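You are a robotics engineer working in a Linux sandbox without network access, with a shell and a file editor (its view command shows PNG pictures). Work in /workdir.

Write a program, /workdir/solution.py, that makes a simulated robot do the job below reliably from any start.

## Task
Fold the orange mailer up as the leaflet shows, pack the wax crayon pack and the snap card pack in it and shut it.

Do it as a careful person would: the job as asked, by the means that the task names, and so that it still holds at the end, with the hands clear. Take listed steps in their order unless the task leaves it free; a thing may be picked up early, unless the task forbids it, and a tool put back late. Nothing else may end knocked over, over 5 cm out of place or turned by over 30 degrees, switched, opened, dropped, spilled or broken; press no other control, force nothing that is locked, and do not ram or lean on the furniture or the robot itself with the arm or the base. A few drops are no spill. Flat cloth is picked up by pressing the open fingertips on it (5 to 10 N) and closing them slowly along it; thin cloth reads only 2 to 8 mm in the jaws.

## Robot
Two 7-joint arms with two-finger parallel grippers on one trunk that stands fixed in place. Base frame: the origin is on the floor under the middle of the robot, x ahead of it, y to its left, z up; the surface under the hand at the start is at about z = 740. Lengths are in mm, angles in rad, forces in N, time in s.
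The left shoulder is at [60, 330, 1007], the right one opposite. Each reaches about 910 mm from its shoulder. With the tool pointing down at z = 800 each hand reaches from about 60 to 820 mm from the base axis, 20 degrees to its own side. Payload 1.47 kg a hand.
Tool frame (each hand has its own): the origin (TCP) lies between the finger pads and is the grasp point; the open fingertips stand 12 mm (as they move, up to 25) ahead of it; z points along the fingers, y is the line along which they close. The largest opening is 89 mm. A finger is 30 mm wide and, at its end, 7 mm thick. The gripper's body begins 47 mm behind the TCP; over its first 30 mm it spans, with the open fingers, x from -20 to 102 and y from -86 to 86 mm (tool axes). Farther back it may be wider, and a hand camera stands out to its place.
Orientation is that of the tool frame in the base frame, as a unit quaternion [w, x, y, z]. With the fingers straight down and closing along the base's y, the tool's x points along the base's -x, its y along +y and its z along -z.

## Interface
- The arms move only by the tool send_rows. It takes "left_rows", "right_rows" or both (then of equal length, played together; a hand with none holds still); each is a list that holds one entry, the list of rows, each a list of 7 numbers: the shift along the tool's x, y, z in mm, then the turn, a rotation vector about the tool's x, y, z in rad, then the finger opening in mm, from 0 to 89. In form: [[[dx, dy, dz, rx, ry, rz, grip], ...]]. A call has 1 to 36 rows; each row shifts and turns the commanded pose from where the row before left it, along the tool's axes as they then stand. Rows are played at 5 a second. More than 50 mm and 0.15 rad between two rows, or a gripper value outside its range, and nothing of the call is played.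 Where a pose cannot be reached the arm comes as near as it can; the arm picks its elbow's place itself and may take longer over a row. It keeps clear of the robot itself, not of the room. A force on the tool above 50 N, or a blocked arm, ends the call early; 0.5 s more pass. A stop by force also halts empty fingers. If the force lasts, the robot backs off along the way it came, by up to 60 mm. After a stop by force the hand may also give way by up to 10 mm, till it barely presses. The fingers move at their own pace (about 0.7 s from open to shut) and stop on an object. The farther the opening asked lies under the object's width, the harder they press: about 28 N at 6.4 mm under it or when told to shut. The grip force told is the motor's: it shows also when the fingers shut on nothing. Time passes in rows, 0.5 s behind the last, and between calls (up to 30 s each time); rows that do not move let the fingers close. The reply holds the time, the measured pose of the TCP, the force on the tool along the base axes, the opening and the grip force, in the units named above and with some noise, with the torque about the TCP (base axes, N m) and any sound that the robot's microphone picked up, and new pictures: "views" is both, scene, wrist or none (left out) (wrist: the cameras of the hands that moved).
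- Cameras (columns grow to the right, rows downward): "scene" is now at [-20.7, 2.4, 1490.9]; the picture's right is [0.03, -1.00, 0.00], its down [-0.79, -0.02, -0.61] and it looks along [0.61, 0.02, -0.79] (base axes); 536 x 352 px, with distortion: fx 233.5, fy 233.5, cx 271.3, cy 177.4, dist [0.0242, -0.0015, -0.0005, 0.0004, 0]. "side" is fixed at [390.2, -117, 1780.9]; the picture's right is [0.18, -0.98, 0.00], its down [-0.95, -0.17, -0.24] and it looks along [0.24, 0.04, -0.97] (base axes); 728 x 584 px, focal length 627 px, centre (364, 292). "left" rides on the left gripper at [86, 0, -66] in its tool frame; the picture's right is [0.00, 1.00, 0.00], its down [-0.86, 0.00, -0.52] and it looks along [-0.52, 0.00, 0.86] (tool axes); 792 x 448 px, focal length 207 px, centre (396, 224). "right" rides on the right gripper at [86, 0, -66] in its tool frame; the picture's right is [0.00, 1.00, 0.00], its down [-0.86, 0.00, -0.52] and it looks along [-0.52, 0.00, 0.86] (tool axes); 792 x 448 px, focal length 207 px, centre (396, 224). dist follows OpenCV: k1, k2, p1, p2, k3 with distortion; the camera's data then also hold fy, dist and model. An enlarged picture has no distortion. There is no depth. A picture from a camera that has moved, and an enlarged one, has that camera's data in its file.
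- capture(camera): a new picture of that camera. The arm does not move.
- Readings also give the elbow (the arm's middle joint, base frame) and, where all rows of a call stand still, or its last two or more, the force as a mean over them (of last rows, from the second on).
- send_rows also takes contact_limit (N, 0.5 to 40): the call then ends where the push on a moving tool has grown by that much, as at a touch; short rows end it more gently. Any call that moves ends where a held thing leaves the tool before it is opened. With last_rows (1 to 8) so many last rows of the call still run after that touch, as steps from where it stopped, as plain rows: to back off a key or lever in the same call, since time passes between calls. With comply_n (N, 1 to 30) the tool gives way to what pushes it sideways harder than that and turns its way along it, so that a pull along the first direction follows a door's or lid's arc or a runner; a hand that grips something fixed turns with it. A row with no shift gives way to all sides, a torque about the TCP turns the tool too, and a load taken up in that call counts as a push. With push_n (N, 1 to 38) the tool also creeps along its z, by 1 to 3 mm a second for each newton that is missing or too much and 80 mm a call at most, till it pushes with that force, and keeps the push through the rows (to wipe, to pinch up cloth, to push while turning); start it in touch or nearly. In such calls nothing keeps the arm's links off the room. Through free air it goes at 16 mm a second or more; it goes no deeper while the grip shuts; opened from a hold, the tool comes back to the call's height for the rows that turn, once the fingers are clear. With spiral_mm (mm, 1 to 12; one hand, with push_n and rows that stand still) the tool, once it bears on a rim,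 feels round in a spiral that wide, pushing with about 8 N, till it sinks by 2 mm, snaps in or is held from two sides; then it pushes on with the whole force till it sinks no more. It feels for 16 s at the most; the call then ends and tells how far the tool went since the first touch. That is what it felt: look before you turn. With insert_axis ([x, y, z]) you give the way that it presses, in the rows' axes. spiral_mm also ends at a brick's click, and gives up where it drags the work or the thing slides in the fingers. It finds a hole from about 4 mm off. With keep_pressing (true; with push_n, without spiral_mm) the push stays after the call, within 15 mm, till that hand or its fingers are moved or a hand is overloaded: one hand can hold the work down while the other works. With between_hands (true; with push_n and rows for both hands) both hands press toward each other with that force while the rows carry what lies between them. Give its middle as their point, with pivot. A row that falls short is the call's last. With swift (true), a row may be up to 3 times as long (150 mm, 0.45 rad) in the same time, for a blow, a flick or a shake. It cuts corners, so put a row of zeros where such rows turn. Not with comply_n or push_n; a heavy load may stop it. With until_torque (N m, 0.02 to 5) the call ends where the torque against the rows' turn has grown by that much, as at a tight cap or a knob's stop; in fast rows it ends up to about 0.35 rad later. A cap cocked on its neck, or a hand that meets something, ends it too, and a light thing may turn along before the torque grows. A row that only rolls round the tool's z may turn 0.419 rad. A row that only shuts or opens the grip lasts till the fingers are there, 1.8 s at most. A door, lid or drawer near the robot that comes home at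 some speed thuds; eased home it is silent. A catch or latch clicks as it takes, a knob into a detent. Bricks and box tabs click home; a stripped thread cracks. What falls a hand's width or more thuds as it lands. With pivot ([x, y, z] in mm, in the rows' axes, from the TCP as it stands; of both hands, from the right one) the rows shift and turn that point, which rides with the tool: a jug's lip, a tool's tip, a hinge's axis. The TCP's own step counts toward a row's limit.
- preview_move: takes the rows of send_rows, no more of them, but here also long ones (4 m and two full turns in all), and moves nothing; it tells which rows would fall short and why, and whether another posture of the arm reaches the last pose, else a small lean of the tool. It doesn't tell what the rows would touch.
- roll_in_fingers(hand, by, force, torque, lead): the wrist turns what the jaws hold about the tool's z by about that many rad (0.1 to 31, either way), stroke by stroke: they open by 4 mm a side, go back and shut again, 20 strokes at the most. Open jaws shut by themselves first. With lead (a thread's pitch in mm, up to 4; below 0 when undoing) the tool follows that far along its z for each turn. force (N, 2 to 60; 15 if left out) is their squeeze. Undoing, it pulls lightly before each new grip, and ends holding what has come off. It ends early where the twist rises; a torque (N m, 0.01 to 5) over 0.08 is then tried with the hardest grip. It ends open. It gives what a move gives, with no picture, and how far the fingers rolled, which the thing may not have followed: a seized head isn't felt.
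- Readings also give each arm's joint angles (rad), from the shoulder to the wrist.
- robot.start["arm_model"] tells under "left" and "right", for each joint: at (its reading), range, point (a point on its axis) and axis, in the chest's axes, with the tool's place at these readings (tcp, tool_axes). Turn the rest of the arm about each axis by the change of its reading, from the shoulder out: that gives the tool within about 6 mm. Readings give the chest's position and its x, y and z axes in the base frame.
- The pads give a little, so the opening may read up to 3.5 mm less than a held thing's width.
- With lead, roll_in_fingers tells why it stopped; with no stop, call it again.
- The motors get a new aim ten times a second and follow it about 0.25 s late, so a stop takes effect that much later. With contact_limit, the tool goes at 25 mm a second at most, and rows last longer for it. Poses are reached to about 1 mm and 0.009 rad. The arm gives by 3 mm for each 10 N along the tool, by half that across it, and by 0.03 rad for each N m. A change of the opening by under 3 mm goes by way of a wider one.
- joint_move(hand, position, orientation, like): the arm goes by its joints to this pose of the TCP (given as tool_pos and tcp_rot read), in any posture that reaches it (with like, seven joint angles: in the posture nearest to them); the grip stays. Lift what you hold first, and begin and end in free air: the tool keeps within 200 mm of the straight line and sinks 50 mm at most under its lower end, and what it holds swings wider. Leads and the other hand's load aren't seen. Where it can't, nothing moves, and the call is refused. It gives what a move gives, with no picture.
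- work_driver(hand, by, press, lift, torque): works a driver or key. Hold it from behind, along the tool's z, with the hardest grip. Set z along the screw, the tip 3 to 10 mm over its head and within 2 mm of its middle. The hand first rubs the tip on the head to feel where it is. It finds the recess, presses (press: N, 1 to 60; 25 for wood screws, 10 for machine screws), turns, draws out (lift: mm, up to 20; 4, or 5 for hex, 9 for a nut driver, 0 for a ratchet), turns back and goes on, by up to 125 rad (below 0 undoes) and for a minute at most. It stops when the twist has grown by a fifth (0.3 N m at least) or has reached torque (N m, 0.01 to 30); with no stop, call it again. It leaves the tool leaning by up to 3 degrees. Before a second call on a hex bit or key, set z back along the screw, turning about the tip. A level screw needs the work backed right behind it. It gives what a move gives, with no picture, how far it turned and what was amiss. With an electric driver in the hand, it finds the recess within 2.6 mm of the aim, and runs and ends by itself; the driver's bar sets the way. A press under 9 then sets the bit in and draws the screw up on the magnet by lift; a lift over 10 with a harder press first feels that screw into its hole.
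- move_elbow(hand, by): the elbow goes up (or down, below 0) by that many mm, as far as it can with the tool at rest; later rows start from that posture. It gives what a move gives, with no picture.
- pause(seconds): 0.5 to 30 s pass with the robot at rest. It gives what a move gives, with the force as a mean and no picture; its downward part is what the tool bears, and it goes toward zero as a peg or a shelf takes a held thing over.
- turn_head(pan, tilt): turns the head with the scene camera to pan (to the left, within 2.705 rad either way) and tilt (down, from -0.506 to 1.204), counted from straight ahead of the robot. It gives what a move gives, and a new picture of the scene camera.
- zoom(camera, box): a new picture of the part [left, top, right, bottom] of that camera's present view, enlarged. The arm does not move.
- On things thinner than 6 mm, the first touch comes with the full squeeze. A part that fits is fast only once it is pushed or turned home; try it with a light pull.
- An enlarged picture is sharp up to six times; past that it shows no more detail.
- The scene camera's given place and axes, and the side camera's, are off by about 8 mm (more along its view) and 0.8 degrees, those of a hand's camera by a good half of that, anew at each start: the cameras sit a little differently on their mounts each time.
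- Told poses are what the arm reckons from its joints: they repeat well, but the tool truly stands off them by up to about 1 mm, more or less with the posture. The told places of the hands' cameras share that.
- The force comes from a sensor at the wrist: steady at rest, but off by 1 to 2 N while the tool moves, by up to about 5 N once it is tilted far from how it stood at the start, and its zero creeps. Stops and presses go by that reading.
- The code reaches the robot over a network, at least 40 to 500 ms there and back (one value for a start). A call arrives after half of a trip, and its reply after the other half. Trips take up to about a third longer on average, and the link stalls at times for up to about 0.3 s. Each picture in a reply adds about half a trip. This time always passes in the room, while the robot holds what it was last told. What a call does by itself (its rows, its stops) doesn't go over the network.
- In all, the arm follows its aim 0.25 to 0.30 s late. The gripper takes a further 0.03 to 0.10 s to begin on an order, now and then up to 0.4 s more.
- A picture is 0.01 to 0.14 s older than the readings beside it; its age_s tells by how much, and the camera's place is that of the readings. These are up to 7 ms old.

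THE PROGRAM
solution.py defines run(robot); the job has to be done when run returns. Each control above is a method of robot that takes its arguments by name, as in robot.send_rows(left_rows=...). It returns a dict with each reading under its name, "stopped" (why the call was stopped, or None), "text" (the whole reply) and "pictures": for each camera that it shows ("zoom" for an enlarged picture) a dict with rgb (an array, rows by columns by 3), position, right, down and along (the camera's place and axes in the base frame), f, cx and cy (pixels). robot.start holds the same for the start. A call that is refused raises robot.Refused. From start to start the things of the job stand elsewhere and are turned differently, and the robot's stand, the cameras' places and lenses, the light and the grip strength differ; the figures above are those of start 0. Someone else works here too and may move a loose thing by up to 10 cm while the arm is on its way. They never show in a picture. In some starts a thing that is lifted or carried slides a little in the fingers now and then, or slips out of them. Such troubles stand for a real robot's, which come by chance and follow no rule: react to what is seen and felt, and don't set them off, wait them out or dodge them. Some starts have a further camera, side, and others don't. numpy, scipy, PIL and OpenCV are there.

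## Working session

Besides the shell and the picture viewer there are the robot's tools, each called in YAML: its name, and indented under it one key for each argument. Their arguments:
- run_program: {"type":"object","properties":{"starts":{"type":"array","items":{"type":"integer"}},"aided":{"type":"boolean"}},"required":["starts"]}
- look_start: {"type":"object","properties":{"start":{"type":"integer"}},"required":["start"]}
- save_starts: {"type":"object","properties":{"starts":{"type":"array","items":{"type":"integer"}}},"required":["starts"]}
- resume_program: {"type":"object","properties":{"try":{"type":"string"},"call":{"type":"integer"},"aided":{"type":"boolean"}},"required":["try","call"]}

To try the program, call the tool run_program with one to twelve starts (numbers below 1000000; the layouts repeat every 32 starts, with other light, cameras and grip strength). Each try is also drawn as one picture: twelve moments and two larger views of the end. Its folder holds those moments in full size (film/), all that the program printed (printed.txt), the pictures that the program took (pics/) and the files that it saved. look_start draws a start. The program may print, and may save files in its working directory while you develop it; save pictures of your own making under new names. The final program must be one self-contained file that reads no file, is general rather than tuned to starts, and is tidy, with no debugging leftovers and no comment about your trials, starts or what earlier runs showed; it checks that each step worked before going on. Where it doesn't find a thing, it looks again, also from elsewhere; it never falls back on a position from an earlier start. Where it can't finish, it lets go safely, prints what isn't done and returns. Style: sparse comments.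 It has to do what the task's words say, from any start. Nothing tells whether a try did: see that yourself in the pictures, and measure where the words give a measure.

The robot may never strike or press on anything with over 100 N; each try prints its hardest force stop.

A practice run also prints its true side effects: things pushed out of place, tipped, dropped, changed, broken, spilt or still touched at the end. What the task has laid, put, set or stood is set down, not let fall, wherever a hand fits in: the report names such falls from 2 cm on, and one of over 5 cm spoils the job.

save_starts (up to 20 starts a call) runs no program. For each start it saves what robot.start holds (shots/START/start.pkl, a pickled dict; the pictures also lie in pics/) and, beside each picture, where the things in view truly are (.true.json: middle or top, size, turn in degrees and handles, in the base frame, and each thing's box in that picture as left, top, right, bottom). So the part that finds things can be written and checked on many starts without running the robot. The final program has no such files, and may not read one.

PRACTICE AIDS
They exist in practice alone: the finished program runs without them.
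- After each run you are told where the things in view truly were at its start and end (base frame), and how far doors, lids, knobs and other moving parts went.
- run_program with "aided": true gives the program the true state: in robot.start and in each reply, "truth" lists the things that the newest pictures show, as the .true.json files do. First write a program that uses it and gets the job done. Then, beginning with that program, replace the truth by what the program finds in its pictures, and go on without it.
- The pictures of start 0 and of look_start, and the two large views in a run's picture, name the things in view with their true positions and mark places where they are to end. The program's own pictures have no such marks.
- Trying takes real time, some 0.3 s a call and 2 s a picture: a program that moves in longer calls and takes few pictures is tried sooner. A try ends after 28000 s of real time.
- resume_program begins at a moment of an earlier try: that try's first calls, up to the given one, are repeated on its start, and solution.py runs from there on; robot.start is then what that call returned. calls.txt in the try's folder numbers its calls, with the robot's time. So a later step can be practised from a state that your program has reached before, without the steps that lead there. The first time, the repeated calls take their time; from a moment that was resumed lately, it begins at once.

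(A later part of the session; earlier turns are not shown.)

run_program:
  starts: [32,33,35,36,44,46,47,48,52,53,56,57]
  aided: true

```text
start 32: the program ran to its end; ended at 566 s after 336 calls; force stops 0; side effects: none; picture: runs/067_start32/film.png
truly, at the start (base frame, mm): orange mailer middle [547.0, 40.0, 741.0], turned -108.0 degrees; wax crayon pack middle [614.0, 295.0, 749.0], turned 163.0 degrees; orange mailer inside top [551.0, 39.0, 743.0], turned -108.0 degrees; snap card pack middle [696.0, -403.0, 749.0], turned 177.0 degrees; orange mailer right back ear middle [593.0, -96.0, 741.0], turned to 0.0 degrees (shut 90.0, open 0.0); orange mailer right lid wing middle [680.0, -115.0, 741.0], turned to 0.0 degrees (shut 90.0, open 0.0); orange mailer right inner wall middle [486.0, -144.0, 741.0], turned to 0.0 degrees (shut 90.0, open 0.0); orange mailer right wall top middle [497.0, -112.0, 741.0], turned to 0.0 degrees (shut 90.0, open 0.0); orange mailer right outer wall middle [508.0, -79.0, 741.0], turned to -0.0 degrees (shut 90.0, open 0.0); orange mailer back wall middle [631.0, 12.0, 741.0], turned to -0.0 degrees (shut 90.0, open 0.0); orange mailer lid middle [713.0, -15.0, 741.0], turned to -0.0 degrees (shut 90.0, open 0.0); orange mailer right front ear middle [429.0, -42.0, 741.0], turned to -0.0 degrees (shut 90.0, open 0.0); orange mailer tuck flap middle [791.0, -41.0, 741.0], turned to -0.0 degrees (shut 90.0, open 0.0); orange mailer left front ear middle [501.0, 176.0, 741.0], turned to -0.0 degrees (shut 90.0, open 0.0); orange mailer front wall middle [464.0, 68.0, 741.0], turned to 0.0 degrees (shut 90.0, open 0.0); orange mailer left outer wall middle [586.0, 159.0, 741.0], turned to -0.0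 degrees (shut 90.0, open 0.0)
truly, at the end (base frame, mm): orange mailer middle [484.0, 2.0, 741.0], turned -89.0 degrees; wax crayon pack middle [481.0, 1.0, 771.0], turned 92.0 degrees; orange mailer inside top [488.0, 2.0, 743.0], turned -89.0 degrees; snap card pack middle [481.0, 0.0, 752.0], turned -179.0 degrees; orange mailer left wall top middle [481.0, 92.0, 805.0], turned to 89.5 degrees (shut 90.0, open 0.0); orange mailer right wall top middle [486.0, -88.0, 805.0], turned to 89.9 degrees (shut 90.0, open 0.0); orange mailer left outer wall middle [481.0, 96.0, 773.0], turned to 89.6 degrees (shut 90.0, open 0.0); orange mailer left back ear middle [513.0, 93.0, 771.0], turned to 89.5 degrees (shut 90.0, open 0.0); orange mailer right outer wall middle [486.0, -91.0, 773.0], turned to 89.6 degrees (shut 90.0, open 0.0); orange mailer left lid wing middle [483.0, 85.0, 779.0], turned to 89.0 degrees (shut 90.0, open 0.0); orange mailer left inner wall middle [482.0, 89.0, 774.0], turned to 89.8 degrees (shut 90.0, open 0.0); orange mailer right back ear middle [517.0, -87.0, 771.0], turned to 89.5 degrees (shut 90.0, open 0.0); orange mailer right lid wing middle [487.0, -80.0, 779.0], turned to 89.0 degrees (shut 90.0, open 0.0); orange mailer right inner wall middle [486.0, -84.0, 774.0], turned to 89.4 degrees (shut 90.0, open 0.0); orange mailer left front ear middle [450.0, 92.0, 772.0], turned to 89.5 degrees (shut 90.0, open 0.0); orange mailer right front ear middle [454.0, -89.0, 772.0], turned to 89.5 degrees (shut 90.0, open 0.0)
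truly, parts that move: orange mailer right back ear turns from 90 (shut) to 0 (open) degrees: 0 at the start, -71.3 to 154.3 on the way, 89.5 at the end; orange mailer right lid wing turns from 90 (shut) to 0 (open) degrees: 0 at the start, 0 to 92.9 on the way, 89 at the end; orange mailer right inner wall turns from 90 (shut) to 0 (open) degrees: 0 at the start, 0 to 108.8 on the way, 89.4 at the end; orange mailer right wall top turns from 90 (shut) to 0 (open) degrees: 0 at the start, 0 to 99.3 on the way, 89.9 at the end; orange mailer right outer wall turns from 90 (shut) to 0 (open) degrees: -0 at the start, -0.4 to 90.4 on the way, 89.6 at the end; orange mailer back wall turns from 90 (shut) to 0 (open) degrees: -0 at the start, -0 to 158.9 on the way, 90.6 at the end; orange mailer lid turns from 90 (shut) to 0 (open) degrees: -0 at the start, -95 to 91.3 on the way, 91.3 at the end; orange mailer right front ear turns from 90 (shut) to 0 (open) degrees: -0 at the start, -50.8 to 159.4 on the way, 89.5 at the end
The mailer is folded, packed and shut.

start 33: the program ran to its end; ended at 44 s after 27 calls; force stops 0; side effects: none; picture: runs/067_start33/film.png
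truly, at the start (base frame, mm): orange mailer middle [548.0, 23.0, 741.0], turned -62.0 degrees; wax crayon pack middle [678.0, 301.0, 749.0], turned 49.0 degrees; orange mailer inside top [552.0, 25.0, 743.0], turned -62.0 degrees; snap card pack middle [659.0, -326.0, 749.0], turned -93.0 degrees
truly, at the end (base frame, mm): orange mailer middle [548.0, 23.0, 741.0], turned -62.0 degrees; wax crayon pack middle [678.0, 301.0, 749.0], turned 49.0 degrees; orange mailer inside top [552.0, 25.0, 743.0], turned -62.0 degrees; snap card pack middle [590.0, -410.0, 749.0], turned 180.0 degrees; orange mailer left lid wing middle [652.0, 199.0, 741.0], turned to 0.0 degrees (shut 90.0, open 0.0); orange mailer left back ear middle [570.0, 165.0, 741.0], turned to 0.0 degrees (shut 90.0, open 0.0); orange mailer right inner wall middle [640.0, -148.0, 741.0], turned to 0.0 degrees (shut 90.0, open 0.0); orange mailer left inner wall middle [456.0, 194.0, 741.0], turned to 0.0 degrees (shut 90.0, open 0.0); orange mailer left wall top middle [472.0, 164.0, 741.0], turned to 0.0 degrees (shut 90.0, open 0.0); orange mailer right front ear middle [527.0, -119.0, 741.0], turned to -0.0 degrees (shut 90.0, open 0.0); orange mailer right wall top middle [624.0, -118.0, 741.0], turned to 0.0 degrees (shut 90.0, open 0.0); orange mailer left outer wall middle [489.0, 133.0, 741.0], turned to -0.0 degrees (shut 90.0, open 0.0); orange mailer right outer wall middle [608.0, -87.0, 741.0], turned to -0.0 degrees (shut 90.0, open 0.0); orange mailer lid middle [702.0, 106.0, 741.0], turned to -0.0 degrees (shut 90.0, open 0.0); orange mailer back wall middle [626.0, 65.0, 741.0], turned to -0.0 degrees (shut 90.0, open 0.0); orange mailer tuck flap middle [775.0, 145.0, 741.0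], turned to -0.0 degrees (shut 90.0, open 0.0)
truly, parts that move: orange mailer left inner wall turns from 90 (shut) to 0 (open) degrees: 0 at the start, 0 to 0 on the way, 0 at the end; orange mailer left wall top turns from 90 (shut) to 0 (open) degrees: 0 at the start, 0 to 0 on the way, 0 at the end; orange mailer left outer wall turns from 90 (shut) to 0 (open) degrees: -0 at the start, -0 to -0 on the way, -0 at the end; orange mailer left front ear turns from 90 (shut) to 0 (open) degrees: -0 at the start, -0 to -0 on the way, -0 at the end; orange mailer right front ear turns from 90 (shut) to 0 (open) degrees: -0 at the start, -0 to -0 on the way, -0 at the end; orange mailer left back ear turns from 90 (shut) to 0 (open) degrees: 0 at the start, 0 to 0 on the way, 0 at the end; orange mailer front wall turns from 90 (shut) to 0 (open) degrees: 0 at the start, 0 to 0 on the way, 0 at the end; orange mailer left lid wing turns from 90 (shut) to 0 (open) degrees: 0 at the start, 0 to 0 on the way, 0 at the end
Stopped: there is no room for the wax crayon pack at the side. Not done: fold up the walls, fold in the ears, roll in the side walls, pack both packs, shut the lid.

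start 35: the program ran to its end; ended at 648 s after 352 calls; force stops 0; side effects: none; picture: runs/067_start35/film.png
truly, at the start (base frame, mm): orange mailer middle [602.0, 76.0, 741.0], turned 70.0 degrees; wax crayon pack middle [543.0, 352.0, 749.0], turned -143.0 degrees; orange mailer inside top [598.0, 77.0, 743.0], turned 70.0 degrees; snap card pack middle [508.0, -317.0, 749.0], turned -172.0 degrees; orange mailer left inner wall middle [537.0, -107.0, 741.0], turned to 0.0 degrees (shut 90.0, open 0.0); orange mailer right back ear middle [559.0, 213.0, 741.0], turned to 0.0 degrees (shut 90.0, open 0.0); orange mailer right wall top middle [656.0, 226.0, 741.0], turned to 0.0 degrees (shut 90.0, open 0.0); orange mailer right inner wall middle [667.0, 259.0, 741.0], turned to 0.0 degrees (shut 90.0, open 0.0); orange mailer right outer wall middle [644.0, 194.0, 741.0], turned to -0.0 degrees (shut 90.0, open 0.0); orange mailer left wall top middle [548.0, -75.0, 741.0], turned to 0.0 degrees (shut 90.0, open 0.0); orange mailer left front ear middle [645.0, -62.0, 741.0], turned to -0.0 degrees (shut 90.0, open 0.0); orange mailer left outer wall middle [560.0, -42.0, 741.0], turned to -0.0 degrees (shut 90.0, open 0.0); orange mailer right lid wing middle [473.0, 234.0, 741.0], turned to 0.0 degrees (shut 90.0, open 0.0); orange mailer right front ear middle [722.0, 155.0, 741.0], turned to -0.0 degrees (shut 90.0, open 0.0); orange mailer back wall middle [519.0, 106.0, 741.0], turned to -0.0 degrees (shut 90.0, open 0.0); orange mailer left back ear middle [482.0, -3.0, 741.0], turned to 0.0 degrees (shut 90.0, open 0.0)
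truly, at the end (base frame, mm): orange mailer middle [481.0, 3.0, 741.0], turned -88.0 degrees; wax crayon pack middle [479.0, 6.0, 771.0], turned 92.0 degrees; orange mailer inside top [485.0, 4.0, 743.0], turned -88.0 degrees; snap card pack middle [480.0, 4.0, 752.0], turned -177.0 degrees; orange mailer left wall top middle [478.0, 94.0, 804.0], turned to 90.6 degrees (shut 90.0, open 0.0); orange mailer right wall top middle [484.0, -87.0, 804.0], turned to 92.7 degrees (shut 90.0, open 0.0); orange mailer left outer wall middle [478.0, 97.0, 773.0], turned to 89.6 degrees (shut 90.0, open 0.0); orange mailer left back ear middle [509.0, 95.0, 772.0], turned to 89.5 degrees (shut 90.0, open 0.0); orange mailer left lid wing middle [480.0, 86.0, 779.0], turned to 89.0 degrees (shut 90.0, open 0.0); orange mailer right outer wall middle [484.0, -90.0, 773.0], turned to 89.6 degrees (shut 90.0, open 0.0); orange mailer left inner wall middle [478.0, 90.0, 773.0], turned to 88.8 degrees (shut 90.0, open 0.0); orange mailer right back ear middle [516.0, -86.0, 772.0], turned to 89.5 degrees (shut 90.0, open 0.0); orange mailer right lid wing middle [486.0, -79.0, 779.0], turned to 89.0 degrees (shut 90.0, open 0.0); orange mailer right inner wall middle [484.0, -83.0, 773.0], turned to 86.6 degrees (shut 90.0, open 0.0); orange mailer left front ear middle [446.0, 92.0, 772.0], turned to 89.5 degrees (shut 90.0, open 0.0); orange mailer right front ear middle [453.0, -88.0, 772.0], turned to 89.5 degrees (shut 90.0, open 0.0)
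truly, parts that move: orange mailer left inner wall turns from 90 (shut) to 0 (open) degrees: 0 at the start, 0 to 108.7 on the way, 88.8 at the end; orange mailer right back ear turns from 90 (shut) to 0 (open) degrees: 0 at the start, -70.5 to 152.5 on the way, 89.5 at the end; orange mailer right wall top turns from 90 (shut) to 0 (open) degrees: 0 at the start, 0 to 99.3 on the way, 92.7 at the end; orange mailer right inner wall turns from 90 (shut) to 0 (open) degrees: 0 at the start, 0 to 110.3 on the way, 86.6 at the end; orange mailer right outer wall turns from 90 (shut) to 0 (open) degrees: -0 at the start, -0 to 90.4 on the way, 89.6 at the end; orange mailer left wall top turns from 90 (shut) to 0 (open) degrees: 0 at the start, 0 to 99.2 on the way, 90.6 at the end; orange mailer left front ear turns from 90 (shut) to 0 (open) degrees: -0 at the start, -49.1 to 161.1 on the way, 89.5 at the end; orange mailer left outer wall turns from 90 (shut) to 0 (open) degrees: -0 at the start, -0.4 to 90.4 on the way, 89.6 at the end
The mailer is folded, packed and shut.

start 36: the program ran to its end; ended at 665 s after 340 calls; force stops 0; side effects: none; picture: runs/067_start36/film.png
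truly, at the start (base frame, mm): orange mailer middle [426.0, -2.0, 741.0], turned -115.0 degrees; wax crayon pack middle [523.0, 321.0, 749.0], turned -63.0 degrees; orange mailer inside top [430.0, -4.0, 743.0], turned -115.0 degrees; snap card pack middle [560.0, -361.0, 749.0], turned 35.0 degrees; orange mailer right lid wing middle [540.0, -172.0, 741.0], turned to 0.0 degrees (shut 90.0, open 0.0); orange mailer right back ear middle [456.0, -143.0, 741.0], turned to 0.0 degrees (shut 90.0, open 0.0); orange mailer right inner wall middle [344.0, -179.0, 741.0], turned to 0.0 degrees (shut 90.0, open 0.0); orange mailer right wall top middle [359.0, -147.0, 741.0], turned to 0.0 degrees (shut 90.0, open 0.0); orange mailer right outer wall middle [373.0, -116.0, 741.0], turned to -0.0 degrees (shut 90.0, open 0.0); orange mailer lid middle [584.0, -76.0, 741.0], turned to -0.0 degrees (shut 90.0, open 0.0); orange mailer back wall middle [506.0, -40.0, 741.0], turned to -0.0 degrees (shut 90.0, open 0.0); orange mailer tuck flap middle [659.0, -111.0, 741.0], turned to -0.0 degrees (shut 90.0, open 0.0); orange mailer left front ear middle [396.0, 138.0, 741.0], turned to -0.0 degrees (shut 90.0, open 0.0); orange mailer left inner wall middle [508.0, 174.0, 741.0], turned to 0.0 degrees (shut 90.0, open 0.0); orange mailer left wall top middle [493.0, 143.0, 741.0], turned to 0.0 degrees (shut 90.0, open 0.0); orange mailer left outer wall middle [479.0, 111.0, 741.0], turned to -0.0 degrees (shut 90.0, open 0.0)
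truly, at the end (base frame, mm): orange mailer middle [484.0, 1.0, 741.0], turned -88.0 degrees; wax crayon pack middle [483.0, 2.0, 771.0], turned -88.0 degrees; orange mailer inside top [488.0, 2.0, 743.0], turned -88.0 degrees; snap card pack middle [484.0, 2.0, 752.0], turned 3.0 degrees; orange mailer left wall top middle [481.0, 92.0, 804.0], turned to 92.6 degrees (shut 90.0, open 0.0); orange mailer right wall top middle [487.0, -89.0, 804.0], turned to 92.9 degrees (shut 90.0, open 0.0); orange mailer left outer wall middle [481.0, 95.0, 773.0], turned to 89.6 degrees (shut 90.0, open 0.0); orange mailer right outer wall middle [487.0, -92.0, 773.0], turned to 89.6 degrees (shut 90.0, open 0.0); orange mailer left back ear middle [512.0, 92.0, 771.0], turned to 89.5 degrees (shut 90.0, open 0.0); orange mailer left lid wing middle [482.0, 84.0, 779.0], turned to 89.0 degrees (shut 90.0, open 0.0); orange mailer left inner wall middle [481.0, 88.0, 773.0], turned to 86.7 degrees (shut 90.0, open 0.0); orange mailer right back ear middle [518.0, -88.0, 771.0], turned to 89.5 degrees (shut 90.0, open 0.0); orange mailer right lid wing middle [488.0, -81.0, 779.0], turned to 89.0 degrees (shut 90.0, open 0.0); orange mailer right inner wall middle [487.0, -85.0, 773.0], turned to 86.5 degrees (shut 90.0, open 0.0); orange mailer right front ear middle [455.0, -90.0, 772.0], turned to 89.5 degrees (shut 90.0, open 0.0); orange mailer left front ear middle [449.0, 90.0, 772.0], turned to 89.5 degrees (shut 90.0, open 0.0)
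truly, parts that move: orange mailer right lid wing turns from 90 (shut) to 0 (open) degrees: 0 at the start, -0.3 to 91.7 on the way, 89 at the end; orange mailer right back ear turns from 90 (shut) to 0 (open) degrees: 0 at the start, -74 to 153.8 on the way, 89.5 at the end; orange mailer right inner wall turns from 90 (shut) to 0 (open) degrees: 0 at the start, 0 to 99.4 on the way, 86.5 at the end; orange mailer right wall top turns from 90 (shut) to 0 (open) degrees: 0 at the start, 0 to 99.2 on the way, 92.9 at the end; orange mailer right outer wall turns from 90 (shut) to 0 (open) degrees: -0 at the start, -0.3 to 90.4 on the way, 89.6 at the end; orange mailer lid turns from 90 (shut) to 0 (open) degrees: -0 at the start, -93.6 to 91.2 on the way, 91.2 at the end; orange mailer back wall turns from 90 (shut) to 0 (open) degrees: -0 at the start, -0 to 159.7 on the way, 91.2 at the end; orange mailer tuck flap turns from 90 (shut) to 0 (open) degrees: -0 at the start, -0 to 122.3 on the way, 88.4 at the end
move the wax crayon pack aside: stopped in row 7 (left hand): the held thing left the tool; the commanded pose is now the measured one
The mailer is folded, packed and shut.

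start 44: the program ran to its end; ended at 618 s after 354 calls; force stops 0; side effects: none; picture: runs/067_start44/film.png
truly, at the start (base frame, mm): orange mailer middle [455.0, 10.0, 741.0], turned -96.0 degrees; wax crayon pack middle [595.0, 227.0, 749.0], turned -168.0 degrees; orange mailer inside top [459.0, 9.0, 743.0], turned -96.0 degrees; snap card pack middle [594.0, -278.0, 749.0], turned 143.0 degrees; orange mailer left wall top middle [471.0, 169.0, 741.0], turned to 0.0 degrees (shut 90.0, open 0.0); orange mailer left inner wall middle [474.0, 203.0, 741.0], turned to 0.0 degrees (shut 90.0, open 0.0); orange mailer left outer wall middle [467.0, 134.0, 741.0], turned to -0.0 degrees (shut 90.0, open 0.0); orange mailer left front ear middle [380.0, 133.0, 741.0], turned to -0.0 degrees (shut 90.0, open 0.0); orange mailer right inner wall middle [436.0, -184.0, 741.0], turned to 0.0 degrees (shut 90.0, open 0.0); orange mailer right wall top middle [439.0, -149.0, 741.0], turned to 0.0 degrees (shut 90.0, open 0.0); orange mailer left back ear middle [553.0, 115.0, 741.0], turned to 0.0 degrees (shut 90.0, open 0.0); orange mailer right back ear middle [530.0, -113.0, 741.0], turned to 0.0 degrees (shut 90.0, open 0.0); orange mailer right outer wall middle [443.0, -115.0, 741.0], turned to -0.0 degrees (shut 90.0, open 0.0); orange mailer front wall middle [368.0, 18.0, 741.0], turned to 0.0 degrees (shut 90.0, open 0.0); orange mailer right lid wing middle [619.0, -112.0, 741.0], turned to 0.0 degrees (shut 90.0, open 0.0); orange mailer back wall middle [543.0, 1.0, 741.0], turned to -0.0 degrees (shut 90.0, open 0.0)
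truly, at the end (base frame, mm): orange mailer middle [486.0, 1.0, 741.0], turned -89.0 degrees; wax crayon pack middle [484.0, 1.0, 771.0], turned 92.0 degrees; orange mailer inside top [490.0, 1.0, 743.0], turned -89.0 degrees; snap card pack middle [483.0, -1.0, 752.0], turned -179.0 degrees; orange mailer left wall top middle [484.0, 91.0, 804.0], turned to 93.0 degrees (shut 90.0, open 0.0); orange mailer right wall top middle [488.0, -89.0, 804.0], turned to 91.8 degrees (shut 90.0, open 0.0); orange mailer left outer wall middle [484.0, 94.0, 773.0], turned to 89.6 degrees (shut 90.0, open 0.0); orange mailer right outer wall middle [488.0, -93.0, 773.0], turned to 89.6 degrees (shut 90.0, open 0.0); orange mailer left back ear middle [515.0, 92.0, 771.0], turned to 89.5 degrees (shut 90.0, open 0.0); orange mailer left lid wing middle [485.0, 83.0, 779.0], turned to 89.0 degrees (shut 90.0, open 0.0); orange mailer right back ear middle [519.0, -89.0, 771.0], turned to 89.5 degrees (shut 90.0, open 0.0); orange mailer left inner wall middle [484.0, 87.0, 773.0], turned to 86.4 degrees (shut 90.0, open 0.0); orange mailer right lid wing middle [489.0, -81.0, 779.0], turned to 89.0 degrees (shut 90.0, open 0.0); orange mailer right inner wall middle [488.0, -85.0, 773.0], turned to 87.6 degrees (shut 90.0, open 0.0); orange mailer left front ear middle [452.0, 90.0, 772.0], turned to 89.5 degrees (shut 90.0, open 0.0); orange mailer right front ear middle [456.0, -90.0, 772.0], turned to 89.5 degrees (shut 90.0, open 0.0)
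truly, parts that move: orange mailer left wall top turns from 90 (shut) to 0 (open) degrees: 0 at the start, 0 to 99.1 on the way, 93 at the end; orange mailer left inner wall turns from 90 (shut) to 0 (open) degrees: 0 at the start, -0.1 to 108.6 on the way, 86.4 at the end; orange mailer left outer wall turns from 90 (shut) to 0 (open) degrees: -0 at the start, -0 to 90.4 on the way, 89.6 at the end; orange mailer left front ear turns from 90 (shut) to 0 (open) degrees: -0 at the start, -51.5 to 160.5 on the way, 89.5 at the end; orange mailer right inner wall turns from 90 (shut) to 0 (open) degrees: 0 at the start, 0 to 108.8 on the way, 87.6 at the end; orange mailer right wall top turns from 90 (shut) to 0 (open) degrees: 0 at the start, 0 to 99.3 on the way, 91.8 at the end; orange mailer left back ear turns from 90 (shut) to 0 (open) degrees: 0 at the start, -71.8 to 153.6 on the way, 89.5 at the end; orange mailer right back ear turns from 90 (shut) to 0 (open) degrees: 0 at the start, -71.8 to 155 on the way, 89.5 at the end
The mailer is folded, packed and shut.

start 46: the program ran to its end; ended at 712 s after 344 calls; force stops 0; side effects: none; picture: runs/067_start46/film.png
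truly, at the start (base frame, mm): orange mailer middle [572.0, 85.0, 741.0], turned -89.0 degrees; wax crayon pack middle [723.0, 440.0, 749.0], turned -125.0 degrees; orange mailer inside top [576.0, 85.0, 743.0], turned -89.0 degrees; snap card pack middle [698.0, -98.0, 749.0], turned 90.0 degrees; orange mailer right front ear middle [487.0, -31.0, 741.0], turned to -0.0 degrees (shut 90.0, open 0.0); orange mailer right inner wall middle [575.0, -109.0, 741.0], turned to 0.0 degrees (shut 90.0, open 0.0); orange mailer right wall top middle [574.0, -74.0, 741.0], turned to 0.0 degrees (shut 90.0, open 0.0); orange mailer right outer wall middle [574.0, -40.0, 741.0], turned to -0.0 degrees (shut 90.0, open 0.0); orange mailer right back ear middle [660.0, -28.0, 741.0], turned to 0.0 degrees (shut 90.0, open 0.0); orange mailer front wall middle [484.0, 84.0, 741.0], turned to 0.0 degrees (shut 90.0, open 0.0); orange mailer back wall middle [660.0, 87.0, 741.0], turned to -0.0 degrees (shut 90.0, open 0.0); orange mailer right lid wing middle [748.0, -17.0, 741.0], turned to 0.0 degrees (shut 90.0, open 0.0); orange mailer left front ear middle [483.0, 199.0, 741.0], turned to -0.0 degrees (shut 90.0, open 0.0); orange mailer lid middle [746.0, 88.0, 741.0], turned to -0.0 degrees (shut 90.0, open 0.0); orange mailer left outer wall middle [570.0, 210.0, 741.0], turned to -0.0 degrees (shut 90.0, open 0.0); orange mailer left back ear middle [657.0, 202.0, 741.0], turned to 0.0 degrees (shut 90.0, open 0.0)
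truly, at the end (base frame, mm): orange mailer middle [484.0, 1.0, 741.0], turned -89.0 degrees; wax crayon pack middle [484.0, 1.0, 771.0], turned 91.0 degrees; orange mailer inside top [488.0, 1.0, 743.0], turned -89.0 degrees; snap card pack middle [483.0, -2.0, 752.0], turned 1.0 degrees; orange mailer left wall top middle [483.0, 91.0, 804.0], turned to 90.6 degrees (shut 90.0, open 0.0); orange mailer right wall top middle [486.0, -90.0, 805.0], turned to 87.8 degrees (shut 90.0, open 0.0); orange mailer left outer wall middle [483.0, 94.0, 773.0], turned to 89.6 degrees (shut 90.0, open 0.0); orange mailer right outer wall middle [486.0, -93.0, 773.0], turned to 89.6 degrees (shut 90.0, open 0.0); orange mailer left back ear middle [513.0, 91.0, 771.0], turned to 89.5 degrees (shut 90.0, open 0.0); orange mailer left lid wing middle [484.0, 83.0, 779.0], turned to 89.0 degrees (shut 90.0, open 0.0); orange mailer right back ear middle [516.0, -89.0, 771.0], turned to 89.5 degrees (shut 90.0, open 0.0); orange mailer left inner wall middle [483.0, 87.0, 773.0], turned to 88.8 degrees (shut 90.0, open 0.0); orange mailer right lid wing middle [486.0, -82.0, 779.0], turned to 89.0 degrees (shut 90.0, open 0.0); orange mailer right inner wall middle [486.0, -86.0, 774.0], turned to 91.6 degrees (shut 90.0, open 0.0); orange mailer left front ear middle [451.0, 90.0, 772.0], turned to 89.5 degrees (shut 90.0, open 0.0); orange mailer right front ear middle [454.0, -90.0, 772.0], turned to 89.5 degrees (shut 90.0, open 0.0)
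truly, parts that move: orange mailer right front ear turns from 90 (shut) to 0 (open) degrees: -0 at the start, -45.2 to 158.4 on the way, 89.5 at the end; orange mailer right inner wall turns from 90 (shut) to 0 (open) degrees: 0 at the start, 0 to 108.7 on the way, 91.6 at the end; orange mailer right wall top turns from 90 (shut) to 0 (open) degrees: 0 at the start, 0 to 99.3 on the way, 87.8 at the end; orange mailer right outer wall turns from 90 (shut) to 0 (open) degrees: -0 at the start, -0 to 90.4 on the way, 89.6 at the end; orange mailer right back ear turns from 90 (shut) to 0 (open) degrees: 0 at the start, -73.7 to 155.3 on the way, 89.5 at the end; orange mailer front wall turns from 90 (shut) to 0 (open) degrees: 0 at the start, 0 to 151.2 on the way, 89.1 at the end; orange mailer back wall turns from 90 (shut) to 0 (open) degrees: -0 at the start, -0 to 159.7 on the way, 91.2 at the end; orange mailer right lid wing turns from 90 (shut) to 0 (open) degrees: 0 at the start, -0.1 to 95.2 on the way, 89 at the end
The mailer is folded, packed and shut.

start 47: the program ran to its end; ended at 637 s after 349 calls; force stops 0; side effects: none; picture: runs/067_start47/film.png
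truly, at the start (base frame, mm): orange mailer middle [556.0, 32.0, 741.0], turned -100.0 degrees; wax crayon pack middle [735.0, 240.0, 749.0], turned -114.0 degrees; orange mailer inside top [560.0, 31.0, 743.0], turned -100.0 degrees; snap card pack middle [693.0, -278.0, 749.0], turned -16.0 degrees; orange mailer left front ear middle [491.0, 160.0, 741.0], turned to -0.0 degrees (shut 90.0, open 0.0); orange mailer left wall top middle [584.0, 189.0, 741.0], turned to 0.0 degrees (shut 90.0, open 0.0); orange mailer left outer wall middle [578.0, 155.0, 741.0], turned to -0.0 degrees (shut 90.0, open 0.0); orange mailer left inner wall middle [590.0, 223.0, 741.0], turned to 0.0 degrees (shut 90.0, open 0.0); orange mailer front wall middle [470.0, 47.0, 741.0], turned to 0.0 degrees (shut 90.0, open 0.0); orange mailer left back ear middle [662.0, 130.0, 741.0], turned to 0.0 degrees (shut 90.0, open 0.0); orange mailer back wall middle [643.0, 16.0, 741.0], turned to -0.0 degrees (shut 90.0, open 0.0); orange mailer right front ear middle [451.0, -66.0, 741.0], turned to -0.0 degrees (shut 90.0, open 0.0)
truly, at the end (base frame, mm): orange mailer middle [481.0, 2.0, 741.0], turned -88.0 degrees; wax crayon pack middle [478.0, 4.0, 771.0], turned 92.0 degrees; orange mailer inside top [485.0, 2.0, 743.0], turned -88.0 degrees; snap card pack middle [478.0, 3.0, 752.0], turned 2.0 degrees; orange mailer left wall top middle [478.0, 93.0, 805.0], turned to 86.7 degrees (shut 90.0, open 0.0); orange mailer right wall top middle [484.0, -88.0, 804.0], turned to 92.5 degrees (shut 90.0, open 0.0); orange mailer left outer wall middle [478.0, 96.0, 773.0], turned to 89.6 degrees (shut 90.0, open 0.0); orange mailer left back ear middle [509.0, 93.0, 772.0],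 turned to 89.5 degrees (shut 90.0, open 0.0); orange mailer right outer wall middle [484.0, -91.0, 773.0], turned to 89.6 degrees (shut 90.0, open 0.0); orange mailer left lid wing middle [480.0, 85.0, 780.0], turned to 89.0 degrees (shut 90.0, open 0.0); orange mailer left inner wall middle [478.0, 89.0, 774.0], turned to 92.7 degrees (shut 90.0, open 0.0); orange mailer right lid wing middle [486.0, -80.0, 780.0], turned to 89.0 degrees (shut 90.0, open 0.0); orange mailer right back ear middle [515.0, -87.0, 772.0], turned to 89.5 degrees (shut 90.0, open 0.0); orange mailer right inner wall middle [484.0, -84.0, 773.0], turned to 86.9 degrees (shut 90.0, open 0.0); orange mailer right front ear middle [452.0, -89.0, 772.0], turned to 89.5 degrees (shut 90.0, open 0.0); orange mailer left front ear middle [446.0, 91.0, 772.0], turned to 89.5 degrees (shut 90.0, open 0.0)
truly, parts that move: orange mailer left front ear turns from 90 (shut) to 0 (open) degrees: -0 at the start, -43.1 to 160.4 on the way, 89.5 at the end; orange mailer left wall top turns from 90 (shut) to 0 (open) degrees: 0 at the start, 0 to 99.2 on the way, 86.7 at the end; orange mailer left outer wall turns from 90 (shut) to 0 (open) degrees: -0 at the start, -0 to 90.4 on the way, 89.6 at the end; orange mailer left inner wall turns from 90 (shut) to 0 (open) degrees: 0 at the start, 0 to 108.9 on the way, 92.7 at the end; orange mailer front wall turns from 90 (shut) to 0 (open) degrees: 0 at the start, 0 to 150.6 on the way, 89.7 at the end; orange mailer left back ear turns from 90 (shut) to 0 (open) degrees: 0 at the start, -71.5 to 152.4 on the way, 89.5 at the end; orange mailer back wall turns from 90 (shut) to 0 (open) degrees: -0 at the start, -0 to 158.9 on the way, 89.8 at the end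; orange mailer right front ear turns from 90 (shut) to 0 (open) degrees: -0 at the start, -43.1 to 160.3 on the way, 89.5 at the end
The mailer is folded, packed and shut.

start 48: the program ran to its end; ended at 554 s after 338 calls; force stops 0; side effects: none; picture: runs/067_start48/film.png
truly, at the start (base frame, mm): orange mailer middle [456.0, 112.0, 741.0], turned -96.0 degrees; wax crayon pack middle [617.0, 381.0, 749.0], turned 65.0 degrees; orange mailer inside top [460.0, 112.0, 743.0], turned -96.0 degrees; snap card pack middle [570.0, -372.0, 749.0], turned 159.0 degrees; orange mailer right inner wall middle [436.0, -81.0, 741.0], turned to 0.0 degrees (shut 90.0, open 0.0); orange mailer right wall top middle [440.0, -47.0, 741.0], turned to 0.0 degrees (shut 90.0, open 0.0); orange mailer left inner wall middle [476.0, 305.0, 741.0], turned to 0.0 degrees (shut 90.0, open 0.0); orange mailer left wall top middle [473.0, 271.0, 741.0], turned to 0.0 degrees (shut 90.0, open 0.0); orange mailer left outer wall middle [469.0, 237.0, 741.0], turned to -0.0 degrees (shut 90.0, open 0.0); orange mailer right outer wall middle [443.0, -12.0, 741.0], turned to -0.0 degrees (shut 90.0, open 0.0); orange mailer left front ear middle [382.0, 236.0, 741.0], turned to -0.0 degrees (shut 90.0, open 0.0); orange mailer right back ear middle [530.0, -11.0, 741.0], turned to 0.0 degrees (shut 90.0, open 0.0); orange mailer right front ear middle [358.0, 7.0, 741.0], turned to -0.0 degrees (shut 90.0, open 0.0); orange mailer left back ear middle [554.0, 218.0, 741.0], turned to 0.0 degrees (shut 90.0, open 0.0); orange mailer front wall middle [369.0, 121.0, 741.0], turned to -0.0 degrees (shut 90.0, open 0.0); orange mailer right lid wing middle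 [619.0, -11.0, 741.0], turned to 0.0 degrees (shut 90.0, open 0.0)
truly, at the end (base frame, mm): orange mailer middle [486.0, 1.0, 741.0], turned -89.0 degrees; wax crayon pack middle [486.0, 1.0, 771.0], turned -88.0 degrees; orange mailer inside top [490.0, 1.0, 743.0], turned -89.0 degrees; snap card pack middle [487.0, 1.0, 752.0], turned -178.0 degrees; orange mailer left wall top middle [484.0, 92.0, 805.0], turned to 89.7 degrees (shut 90.0, open 0.0); orange mailer right wall top middle [488.0, -89.0, 804.0], turned to 90.4 degrees (shut 90.0, open 0.0); orange mailer left outer wall middle [483.0, 95.0, 773.0], turned to 89.6 degrees (shut 90.0, open 0.0); orange mailer right outer wall middle [488.0, -92.0, 773.0], turned to 89.6 degrees (shut 90.0, open 0.0); orange mailer left back ear middle [515.0, 92.0, 771.0], turned to 89.5 degrees (shut 90.0, open 0.0); orange mailer left lid wing middle [485.0, 84.0, 780.0], turned to 89.0 degrees (shut 90.0, open 0.0); orange mailer right back ear middle [519.0, -88.0, 771.0], turned to 89.5 degrees (shut 90.0, open 0.0); orange mailer right lid wing middle [489.0, -81.0, 780.0], turned to 89.0 degrees (shut 90.0, open 0.0); orange mailer left inner wall middle [484.0, 88.0, 774.0], turned to 89.7 degrees (shut 90.0, open 0.0); orange mailer right inner wall middle [488.0, -85.0, 773.0], turned to 88.9 degrees (shut 90.0, open 0.0); orange mailer right front ear middle [456.0, -89.0, 772.0], turned to 89.5 degrees (shut 90.0, open 0.0); orange mailer left front ear middle [452.0, 91.0, 772.0], turned to 89.5 degrees (shut 90.0, open 0.0)
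truly, parts that move: orange mailer right inner wall turns from 90 (shut) to 0 (open) degrees: 0 at the start, 0 to 108.5 on the way, 88.9 at the end; orange mailer right wall top turns from 90 (shut) to 0 (open) degrees: 0 at the start, 0 to 99.3 on the way, 90.4 at the end; orange mailer left inner wall turns from 90 (shut) to 0 (open) degrees: 0 at the start, 0 to 109 on the way, 89.7 at the end; orange mailer left wall top turns from 90 (shut) to 0 (open) degrees: 0 at the start, 0 to 99.3 on the way, 89.7 at the end; orange mailer left outer wall turns from 90 (shut) to 0 (open) degrees: -0 at the start, -0 to 90.4 on the way, 89.6 at the end; orange mailer right outer wall turns from 90 (shut) to 0 (open) degrees: -0 at the start, -0.4 to 90.4 on the way, 89.6 at the end; orange mailer left front ear turns from 90 (shut) to 0 (open) degrees: -0 at the start, -47.1 to 157.4 on the way, 89.5 at the end; orange mailer right back ear turns from 90 (shut) to 0 (open) degrees: 0 at the start, -72.2 to 154.5 on the way, 89.5 at the end
The mailer is folded, packed and shut.

start 52: the program ran to its end; ended at 670 s after 350 calls; force stops 0; side effects: none; picture: runs/067_start52/film.png
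truly, at the start (base frame, mm): orange mailer middle [576.0, 120.0, 741.0], turned 32.0 degrees; wax crayon pack middle [664.0, 316.0, 749.0], turned 6.0 degrees; orange mailer inside top [574.0, 123.0, 743.0], turned 32.0 degrees; snap card pack middle [576.0, -232.0, 749.0], turned 30.0 degrees; orange mailer lid middle [484.0, 268.0, 741.0], turned to -0.0 degrees (shut 90.0, open 0.0); orange mailer left front ear middle [524.0, -14.0, 741.0], turned to -0.0 degrees (shut 90.0, open 0.0); orange mailer tuck flap middle [440.0, 339.0, 741.0], turned to -0.0 degrees (shut 90.0, open 0.0); orange mailer left inner wall middle [411.0, 18.0, 741.0], turned to 0.0 degrees (shut 90.0, open 0.0); orange mailer left lid wing middle [394.0, 213.0, 741.0], turned to 0.0 degrees (shut 90.0, open 0.0); orange mailer back wall middle [529.0, 195.0, 741.0], turned to -0.0 degrees (shut 90.0, open 0.0); orange mailer left wall top middle [440.0, 36.0, 741.0], turned to 0.0 degrees (shut 90.0, open 0.0); orange mailer right lid wing middle [573.0, 324.0, 741.0], turned to 0.0 degrees (shut 90.0, open 0.0); orange mailer left outer wall middle [470.0, 54.0, 741.0], turned to -0.0 degrees (shut 90.0, open 0.0); orange mailer left back ear middle [432.0, 133.0, 741.0], turned to 0.0 degrees (shut 90.0, open 0.0); orange mailer right back ear middle [628.0, 254.0, 741.0], turned to 0.0 degrees (shut 90.0, open 0.0); orange mailer front wall middle [622.0, 46.0, 741.0], turned to 0.0 degrees (shut 90.0, open 0.0)
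truly, at the end (base frame, mm): orange mailer middle [484.0, 1.0, 741.0], turned -89.0 degrees; wax crayon pack middle [480.0, 1.0, 771.0], turned -89.0 degrees; orange mailer inside top [487.0, 1.0, 743.0], turned -89.0 degrees; snap card pack middle [483.0, -2.0, 752.0], turned 1.0 degrees; orange mailer left wall top middle [481.0, 91.0, 804.0], turned to 92.8 degrees (shut 90.0, open 0.0); orange mailer right wall top middle [486.0, -89.0, 805.0], turned to 88.5 degrees (shut 90.0, open 0.0); orange mailer left outer wall middle [481.0, 94.0, 773.0], turned to 89.6 degrees (shut 90.0, open 0.0); orange mailer right outer wall middle [486.0, -93.0, 773.0], turned to 89.6 degrees (shut 90.0, open 0.0); orange mailer left back ear middle [512.0, 92.0, 771.0], turned to 89.5 degrees (shut 90.0, open 0.0); orange mailer left lid wing middle [483.0, 83.0, 779.0], turned to 89.0 degrees (shut 90.0, open 0.0); orange mailer left inner wall middle [482.0, 87.0, 773.0], turned to 86.5 degrees (shut 90.0, open 0.0); orange mailer right back ear middle [516.0, -89.0, 771.0], turned to 89.5 degrees (shut 90.0, open 0.0); orange mailer right lid wing middle [486.0, -82.0, 779.0], turned to 89.0 degrees (shut 90.0, open 0.0); orange mailer right inner wall middle [485.0, -86.0, 774.0], turned to 90.8 degrees (shut 90.0, open 0.0); orange mailer left front ear middle [450.0, 90.0, 772.0], turned to 89.5 degrees (shut 90.0, open 0.0); orange mailer right front ear middle [454.0, -90.0, 772.0], turned to 89.5 degrees (shut 90.0, open 0.0)
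truly, parts that move: orange mailer lid turns from 90 (shut) to 0 (open) degrees: -0 at the start, -93.9 to 91.2 on the way, 91.2 at the end; orange mailer left front ear turns from 90 (shut) to 0 (open) degrees: -0 at the start, -42.8 to 162.9 on the way, 89.5 at the end; orange mailer tuck flap turns from 90 (shut) to 0 (open) degrees: -0 at the start, -0 to 123.3 on the way, 88.4 at the end; orange mailer left inner wall turns from 90 (shut) to 0 (open) degrees: 0 at the start, 0 to 109.9 on the way, 86.5 at the end; orange mailer left lid wing turns from 90 (shut) to 0 (open) degrees: 0 at the start, -0.6 to 91.7 on the way, 89 at the end; orange mailer back wall turns from 90 (shut) to 0 (open) degrees: -0 at the start, -0.1 to 160.2 on the way, 91.2 at the end; orange mailer left wall top turns from 90 (shut) to 0 (open) degrees: 0 at the start, 0 to 99.2 on the way, 92.8 at the end; orange mailer right lid wing turns from 90 (shut) to 0 (open) degrees: 0 at the start, -0.2 to 94.2 on the way, 89 at the end
The mailer is folded, packed and shut.

start 53: the program ran to its end; ended at 616 s after 337 calls; force stops 0; side effects: none; picture: runs/067_start53/film.png
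truly, at the start (base frame, mm): orange mailer middle [663.0, 182.0, 741.0], turned 109.0 degrees; wax crayon pack middle [509.0, 526.0, 749.0], turned -161.0 degrees; orange mailer inside top [659.0, 181.0, 743.0], turned 109.0 degrees; snap card pack middle [584.0, -147.0, 749.0], turned -88.0 degrees; orange mailer left lid wing middle [532.0, 25.0, 741.0], turned to 0.0 degrees (shut 90.0, open 0.0); orange mailer right lid wing middle [463.0, 224.0, 741.0], turned to 0.0 degrees (shut 90.0, open 0.0); orange mailer tuck flap middle [420.0, 98.0, 741.0], turned to -0.0 degrees (shut 90.0, open 0.0); orange mailer left back ear middle [619.0, 45.0, 741.0], turned to 0.0 degrees (shut 90.0, open 0.0); orange mailer lid middle [498.0, 125.0, 741.0], turned to -0.0 degrees (shut 90.0, open 0.0); orange mailer right back ear middle [544.0, 262.0, 741.0], turned to 0.0 degrees (shut 90.0, open 0.0); orange mailer back wall middle [580.0, 153.0, 741.0], turned to -0.0 degrees (shut 90.0, open 0.0); orange mailer right inner wall middle [600.0, 365.0, 741.0], turned to 0.0 degrees (shut 90.0, open 0.0); orange mailer right wall top middle [611.0, 333.0, 741.0], turned to 0.0 degrees (shut 90.0, open 0.0); orange mailer right outer wall middle [622.0, 300.0, 741.0], turned to -0.0 degrees (shut 90.0, open 0.0); orange mailer left wall top middle [715.0, 31.0, 741.0], turned to 0.0 degrees (shut 90.0, open 0.0); orange mailer left outer wall middle [704.0, 64.0, 741.0], turned to -0.0 degrees (shut 90.0, open 0.0)
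truly, at the end (base frame, mm): orange mailer middle [483.0, 2.0, 741.0], turned -88.0 degrees; wax crayon pack middle [478.0, 3.0, 771.0], turned 92.0 degrees; snap card pack middle [478.0, 1.0, 752.0], turned -178.0 degrees; orange mailer left wall top middle [480.0, 92.0, 804.0], turned to 92.8 degrees (shut 90.0, open 0.0); orange mailer right wall top middle [486.0, -88.0, 804.0], turned to 90.8 degrees (shut 90.0, open 0.0); orange mailer left outer wall middle [479.0, 96.0, 773.0], turned to 89.6 degrees (shut 90.0, open 0.0); orange mailer right outer wall middle [486.0, -91.0, 773.0], turned to 89.6 degrees (shut 90.0, open 0.0); orange mailer left back ear middle [510.0, 93.0, 771.0], turned to 89.5 degrees (shut 90.0, open 0.0); orange mailer left lid wing middle [481.0, 84.0, 779.0], turned to 89.0 degrees (shut 90.0, open 0.0); orange mailer left inner wall middle [480.0, 88.0, 773.0], turned to 86.6 degrees (shut 90.0, open 0.0); orange mailer right lid wing middle [486.0, -80.0, 779.0], turned to 89.0 degrees (shut 90.0, open 0.0); orange mailer right back ear middle [517.0, -87.0, 771.0], turned to 89.5 degrees (shut 90.0, open 0.0); orange mailer right inner wall middle [486.0, -84.0, 773.0], turned to 88.5 degrees (shut 90.0, open 0.0); orange mailer right front ear middle [454.0, -89.0, 772.0], turned to 89.5 degrees (shut 90.0, open 0.0); orange mailer left front ear middle [448.0, 91.0, 772.0], turned to 89.5 degrees (shut 90.0, open 0.0); orange mailer lid middle [483.0, 2.0, 802.0], turned to 91.0 degrees (shut 90.0, open 0.0)
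truly, parts that move: orange mailer left lid wing turns from 90 (shut) to 0 (open) degrees: 0 at the start, -0.3 to 93.2 on the way, 89 at the end; orange mailer right lid wing turns from 90 (shut) to 0 (open) degrees: 0 at the start, -0.2 to 92.6 on the way, 89 at the end; orange mailer tuck flap turns from 90 (shut) to 0 (open) degrees: -0 at the start, -0 to 121.9 on the way, 88.6 at the end; orange mailer left back ear turns from 90 (shut) to 0 (open) degrees: 0 at the start, -73.5 to 152.2 on the way, 89.5 at the end; orange mailer lid turns from 90 (shut) to 0 (open) degrees: -0 at the start, -94 to 91 on the way, 91 at the end; orange mailer right back ear turns from 90 (shut) to 0 (open) degrees: 0 at the start, -73.5 to 154.8 on the way, 89.5 at the end; orange mailer back wall turns from 90 (shut) to 0 (open) degrees: -0 at the start, -0.1 to 159.6 on the way, 91.2 at the end; orange mailer right inner wall turns from 90 (shut) to 0 (open) degrees: 0 at the start, 0 to 108.3 on the way, 88.5 at the end
The mailer is folded, packed and shut.

start 56: the program ran to its end; ended at 640 s after 347 calls; force stops 0; side effects: none; picture: runs/067_start56/film.png
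truly, at the start (base frame, mm): orange mailer middle [677.0, 116.0, 741.0], turned 92.0 degrees; wax crayon pack middle [714.0, 483.0, 749.0], turned 83.0 degrees; orange mailer inside top [673.0, 116.0, 743.0], turned 92.0 degrees; snap card pack middle [845.0, -157.0, 749.0], turned 58.0 degrees; orange mailer right inner wall middle [671.0, 310.0, 741.0], turned to 0.0 degrees (shut 90.0, open 0.0); orange mailer right back ear middle [587.0, 229.0, 741.0], turned to -0.0 degrees (shut 90.0, open 0.0); orange mailer right lid wing middle [499.0, 216.0, 741.0], turned to 0.0 degrees (shut 90.0, open 0.0); orange mailer right wall top middle [672.0, 276.0, 741.0], turned to 0.0 degrees (shut 90.0, open 0.0); orange mailer right outer wall middle [673.0, 241.0, 741.0], turned to -0.0 degrees (shut 90.0, open 0.0); orange mailer back wall middle [589.0, 114.0, 741.0], turned to -0.0 degrees (shut 90.0, open 0.0); orange mailer right front ear middle [760.0, 233.0, 741.0], turned to -0.0 degrees (shut 90.0, open 0.0); orange mailer lid middle [502.0, 111.0, 741.0], turned to -0.0 degrees (shut 90.0, open 0.0); orange mailer tuck flap middle [420.0, 109.0, 741.0], turned to -0.0 degrees (shut 90.0, open 0.0); orange mailer front wall middle [764.0, 118.0, 741.0], turned to 0.0 degrees (shut 90.0, open 0.0)
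truly, at the end (base frame, mm): orange mailer middle [561.0, 1.0, 741.0], turned -88.0 degrees; wax crayon pack middle [558.0, -4.0, 771.0], turned -88.0 degrees; orange mailer inside top [565.0, 1.0, 743.0], turned -88.0 degrees; snap card pack middle [560.0, 1.0, 752.0], turned 2.0 degrees; orange mailer left wall top middle [558.0, 91.0, 805.0], turned to 86.5 degrees (shut 90.0, open 0.0); orange mailer right wall top middle [563.0, -89.0, 805.0], turned to 89.7 degrees (shut 90.0, open 0.0); orange mailer left outer wall middle [558.0, 95.0, 773.0], turned to 89.6 degrees (shut 90.0, open 0.0); orange mailer right outer wall middle [564.0, -92.0, 773.0], turned to 89.6 degrees (shut 90.0, open 0.0); orange mailer left back ear middle [589.0, 92.0, 771.0], turned to 89.5 degrees (shut 90.0, open 0.0); orange mailer left lid wing middle [559.0, 84.0, 780.0], turned to 89.0 degrees (shut 90.0, open 0.0); orange mailer left inner wall middle [558.0, 88.0, 774.0], turned to 92.8 degrees (shut 90.0, open 0.0); orange mailer right lid wing middle [564.0, -81.0, 780.0], turned to 89.0 degrees (shut 90.0, open 0.0); orange mailer right back ear middle [594.0, -88.0, 771.0], turned to 89.5 degrees (shut 90.0, open 0.0); orange mailer right inner wall middle [563.0, -85.0, 774.0], turned to 89.6 degrees (shut 90.0, open 0.0); orange mailer right front ear middle [532.0, -90.0, 772.0], turned to 89.5 degrees (shut 90.0, open 0.0); orange mailer left front ear middle [526.0, 90.0, 772.0], turned to 89.5 degrees (shut 90.0, open 0.0)
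truly, parts that move: orange mailer right inner wall turns from 90 (shut) to 0 (open) degrees: 0 at the start, 0 to 108.6 on the way, 89.6 at the end; orange mailer right back ear turns from 90 (shut) to 0 (open) degrees: -0 at the start, -73.5 to 155.1 on the way, 89.5 at the end; orange mailer right lid wing turns from 90 (shut) to 0 (open) degrees: 0 at the start, -0.3 to 93 on the way, 89 at the end; orange mailer right wall top turns from 90 (shut) to 0 (open) degrees: 0 at the start, 0 to 99.4 on the way, 89.7 at the end; orange mailer right outer wall turns from 90 (shut) to 0 (open) degrees: -0 at the start, -0.9 to 90.4 on the way, 89.6 at the end; orange mailer back wall turns from 90 (shut) to 0 (open) degrees: -0 at the start, -0.1 to 159.6 on the way, 91.2 at the end; orange mailer right front ear turns from 90 (shut) to 0 (open) degrees: -0 at the start, -42.8 to 159.1 on the way, 89.5 at the end; orange mailer lid turns from 90 (shut) to 0 (open) degrees: -0 at the start, -93.6 to 90.1 on the way, 90.1 at the end
The mailer is folded, packed and shut.

start 57: the program ran to its end; ended at 103 s after 95 calls; force stops 0; side effects: none; picture: runs/067_start57/film.png
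truly, at the start (base frame, mm): orange mailer middle [545.0, 34.0, 741.0], turned -88.0 degrees; wax crayon pack middle [612.0, 443.0, 749.0], turned 1.0 degrees; orange mailer inside top [549.0, 34.0, 743.0], turned -88.0 degrees; snap card pack middle [604.0, -292.0, 749.0], turned -69.0 degrees; orange mailer right front ear middle [463.0, -85.0, 741.0], turned to -0.0 degrees (shut 90.0, open 0.0); orange mailer right outer wall middle [550.0, -91.0, 741.0], turned to -0.0 degrees (shut 90.0, open 0.0); orange mailer right wall top middle [552.0, -126.0, 741.0], turned to 0.0 degrees (shut 90.0, open 0.0); orange mailer right inner wall middle [553.0, -160.0, 741.0], turned to 0.0 degrees (shut 90.0, open 0.0); orange mailer left inner wall middle [537.0, 228.0, 741.0], turned to 0.0 degrees (shut 90.0, open 0.0); orange mailer front wall middle [457.0, 30.0, 741.0], turned to 0.0 degrees (shut 90.0, open 0.0); orange mailer left front ear middle [454.0, 145.0, 741.0], turned to -0.0 degrees (shut 90.0, open 0.0); orange mailer left wall top middle [538.0, 193.0, 741.0], turned to 0.0 degrees (shut 90.0, open 0.0); orange mailer left outer wall middle [540.0, 159.0, 741.0], turned to -0.0 degrees (shut 90.0, open 0.0); orange mailer right back ear middle [636.0, -77.0, 741.0], turned to 0.0 degrees (shut 90.0, open 0.0); orange mailer left back ear middle [627.0, 152.0, 741.0], turned to 0.0 degrees (shut 90.0, open 0.0); orange mailer back wall middle [633.0, 37.0, 741.0], turned to -0.0 degrees (shut 90.0, open 0.0)
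truly, at the end (base frame, mm): orange mailer middle [545.0, 34.0, 741.0], turned -88.0 degrees; wax crayon pack middle [612.0, 443.0, 749.0], turned 1.0 degrees; orange mailer inside top [549.0, 34.0, 743.0], turned -88.0 degrees; snap card pack middle [553.0, -410.0, 749.0], turned 0.0 degrees; orange mailer left inner wall middle [537.0, 228.0, 741.0], turned to 0.0 degrees (shut 90.0, open 0.0); orange mailer left wall top middle [538.0, 193.0, 741.0], turned to 0.0 degrees (shut 90.0, open 0.0); orange mailer right inner wall middle [553.0, -160.0, 741.0], turned to 0.0 degrees (shut 90.0, open 0.0); orange mailer left outer wall middle [540.0, 159.0, 741.0], turned to -0.0 degrees (shut 90.0, open 0.0); orange mailer left back ear middle [627.0, 152.0, 741.0], turned to 0.0 degrees (shut 90.0, open 0.0); orange mailer right wall top middle [552.0, -126.0, 741.0], turned to 0.0 degrees (shut 90.0, open 0.0); orange mailer left front ear middle [454.0, 145.0, 741.0], turned to -0.0 degrees (shut 90.0, open 0.0); orange mailer right outer wall middle [550.0, -91.0, 741.0], turned to -0.0 degrees (shut 90.0, open 0.0); orange mailer left lid wing middle [715.0, 146.0, 741.0], turned to 0.0 degrees (shut 90.0, open 0.0); orange mailer right back ear middle [636.0, -77.0, 741.0], turned to 0.0 degrees (shut 90.0, open 0.0); orange mailer right front ear middle [463.0, -85.0, 741.0], turned to -0.0 degrees (shut 90.0, open 0.0); orange mailer back wall middle [633.0, 37.0, 741.0], turned to -0.0 degrees (shut 90.0, open 0.0)
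truly, parts that move: orange mailer right front ear turns from 90 (shut) to 0 (open) degrees: -0 at the start, -0 to -0 on the way, -0 at the end; orange mailer right outer wall turns from 90 (shut) to 0 (open) degrees: -0 at the start, -0 to -0 on the way, -0 at the end; orange mailer right wall top turns from 90 (shut) to 0 (open) degrees: 0 at the start, 0 to 0 on the way, 0 at the end; orange mailer right inner wall turns from 90 (shut) to 0 (open) degrees: 0 at the start, 0 to 0 on the way, 0 at the end; orange mailer left inner wall turns from 90 (shut) to 0 (open) degrees: 0 at the start, 0 to 0 on the way, 0 at the end; orange mailer front wall turns from 90 (shut) to 0 (open) degrees: 0 at the start, 0 to 0 on the way, 0 at the end; orange mailer left front ear turns from 90 (shut) to 0 (open) degrees: -0 at the start, -0 to -0 on the way, -0 at the end; orange mailer left wall top turns from 90 (shut) to 0 (open) degrees: 0 at the start, 0 to 0 on the way, 0 at the end
Stopped: failed to move the snap card pack aside. Not done: fold up the walls, fold in the ears, roll in the side walls, pack both packs, shut the lid.
```

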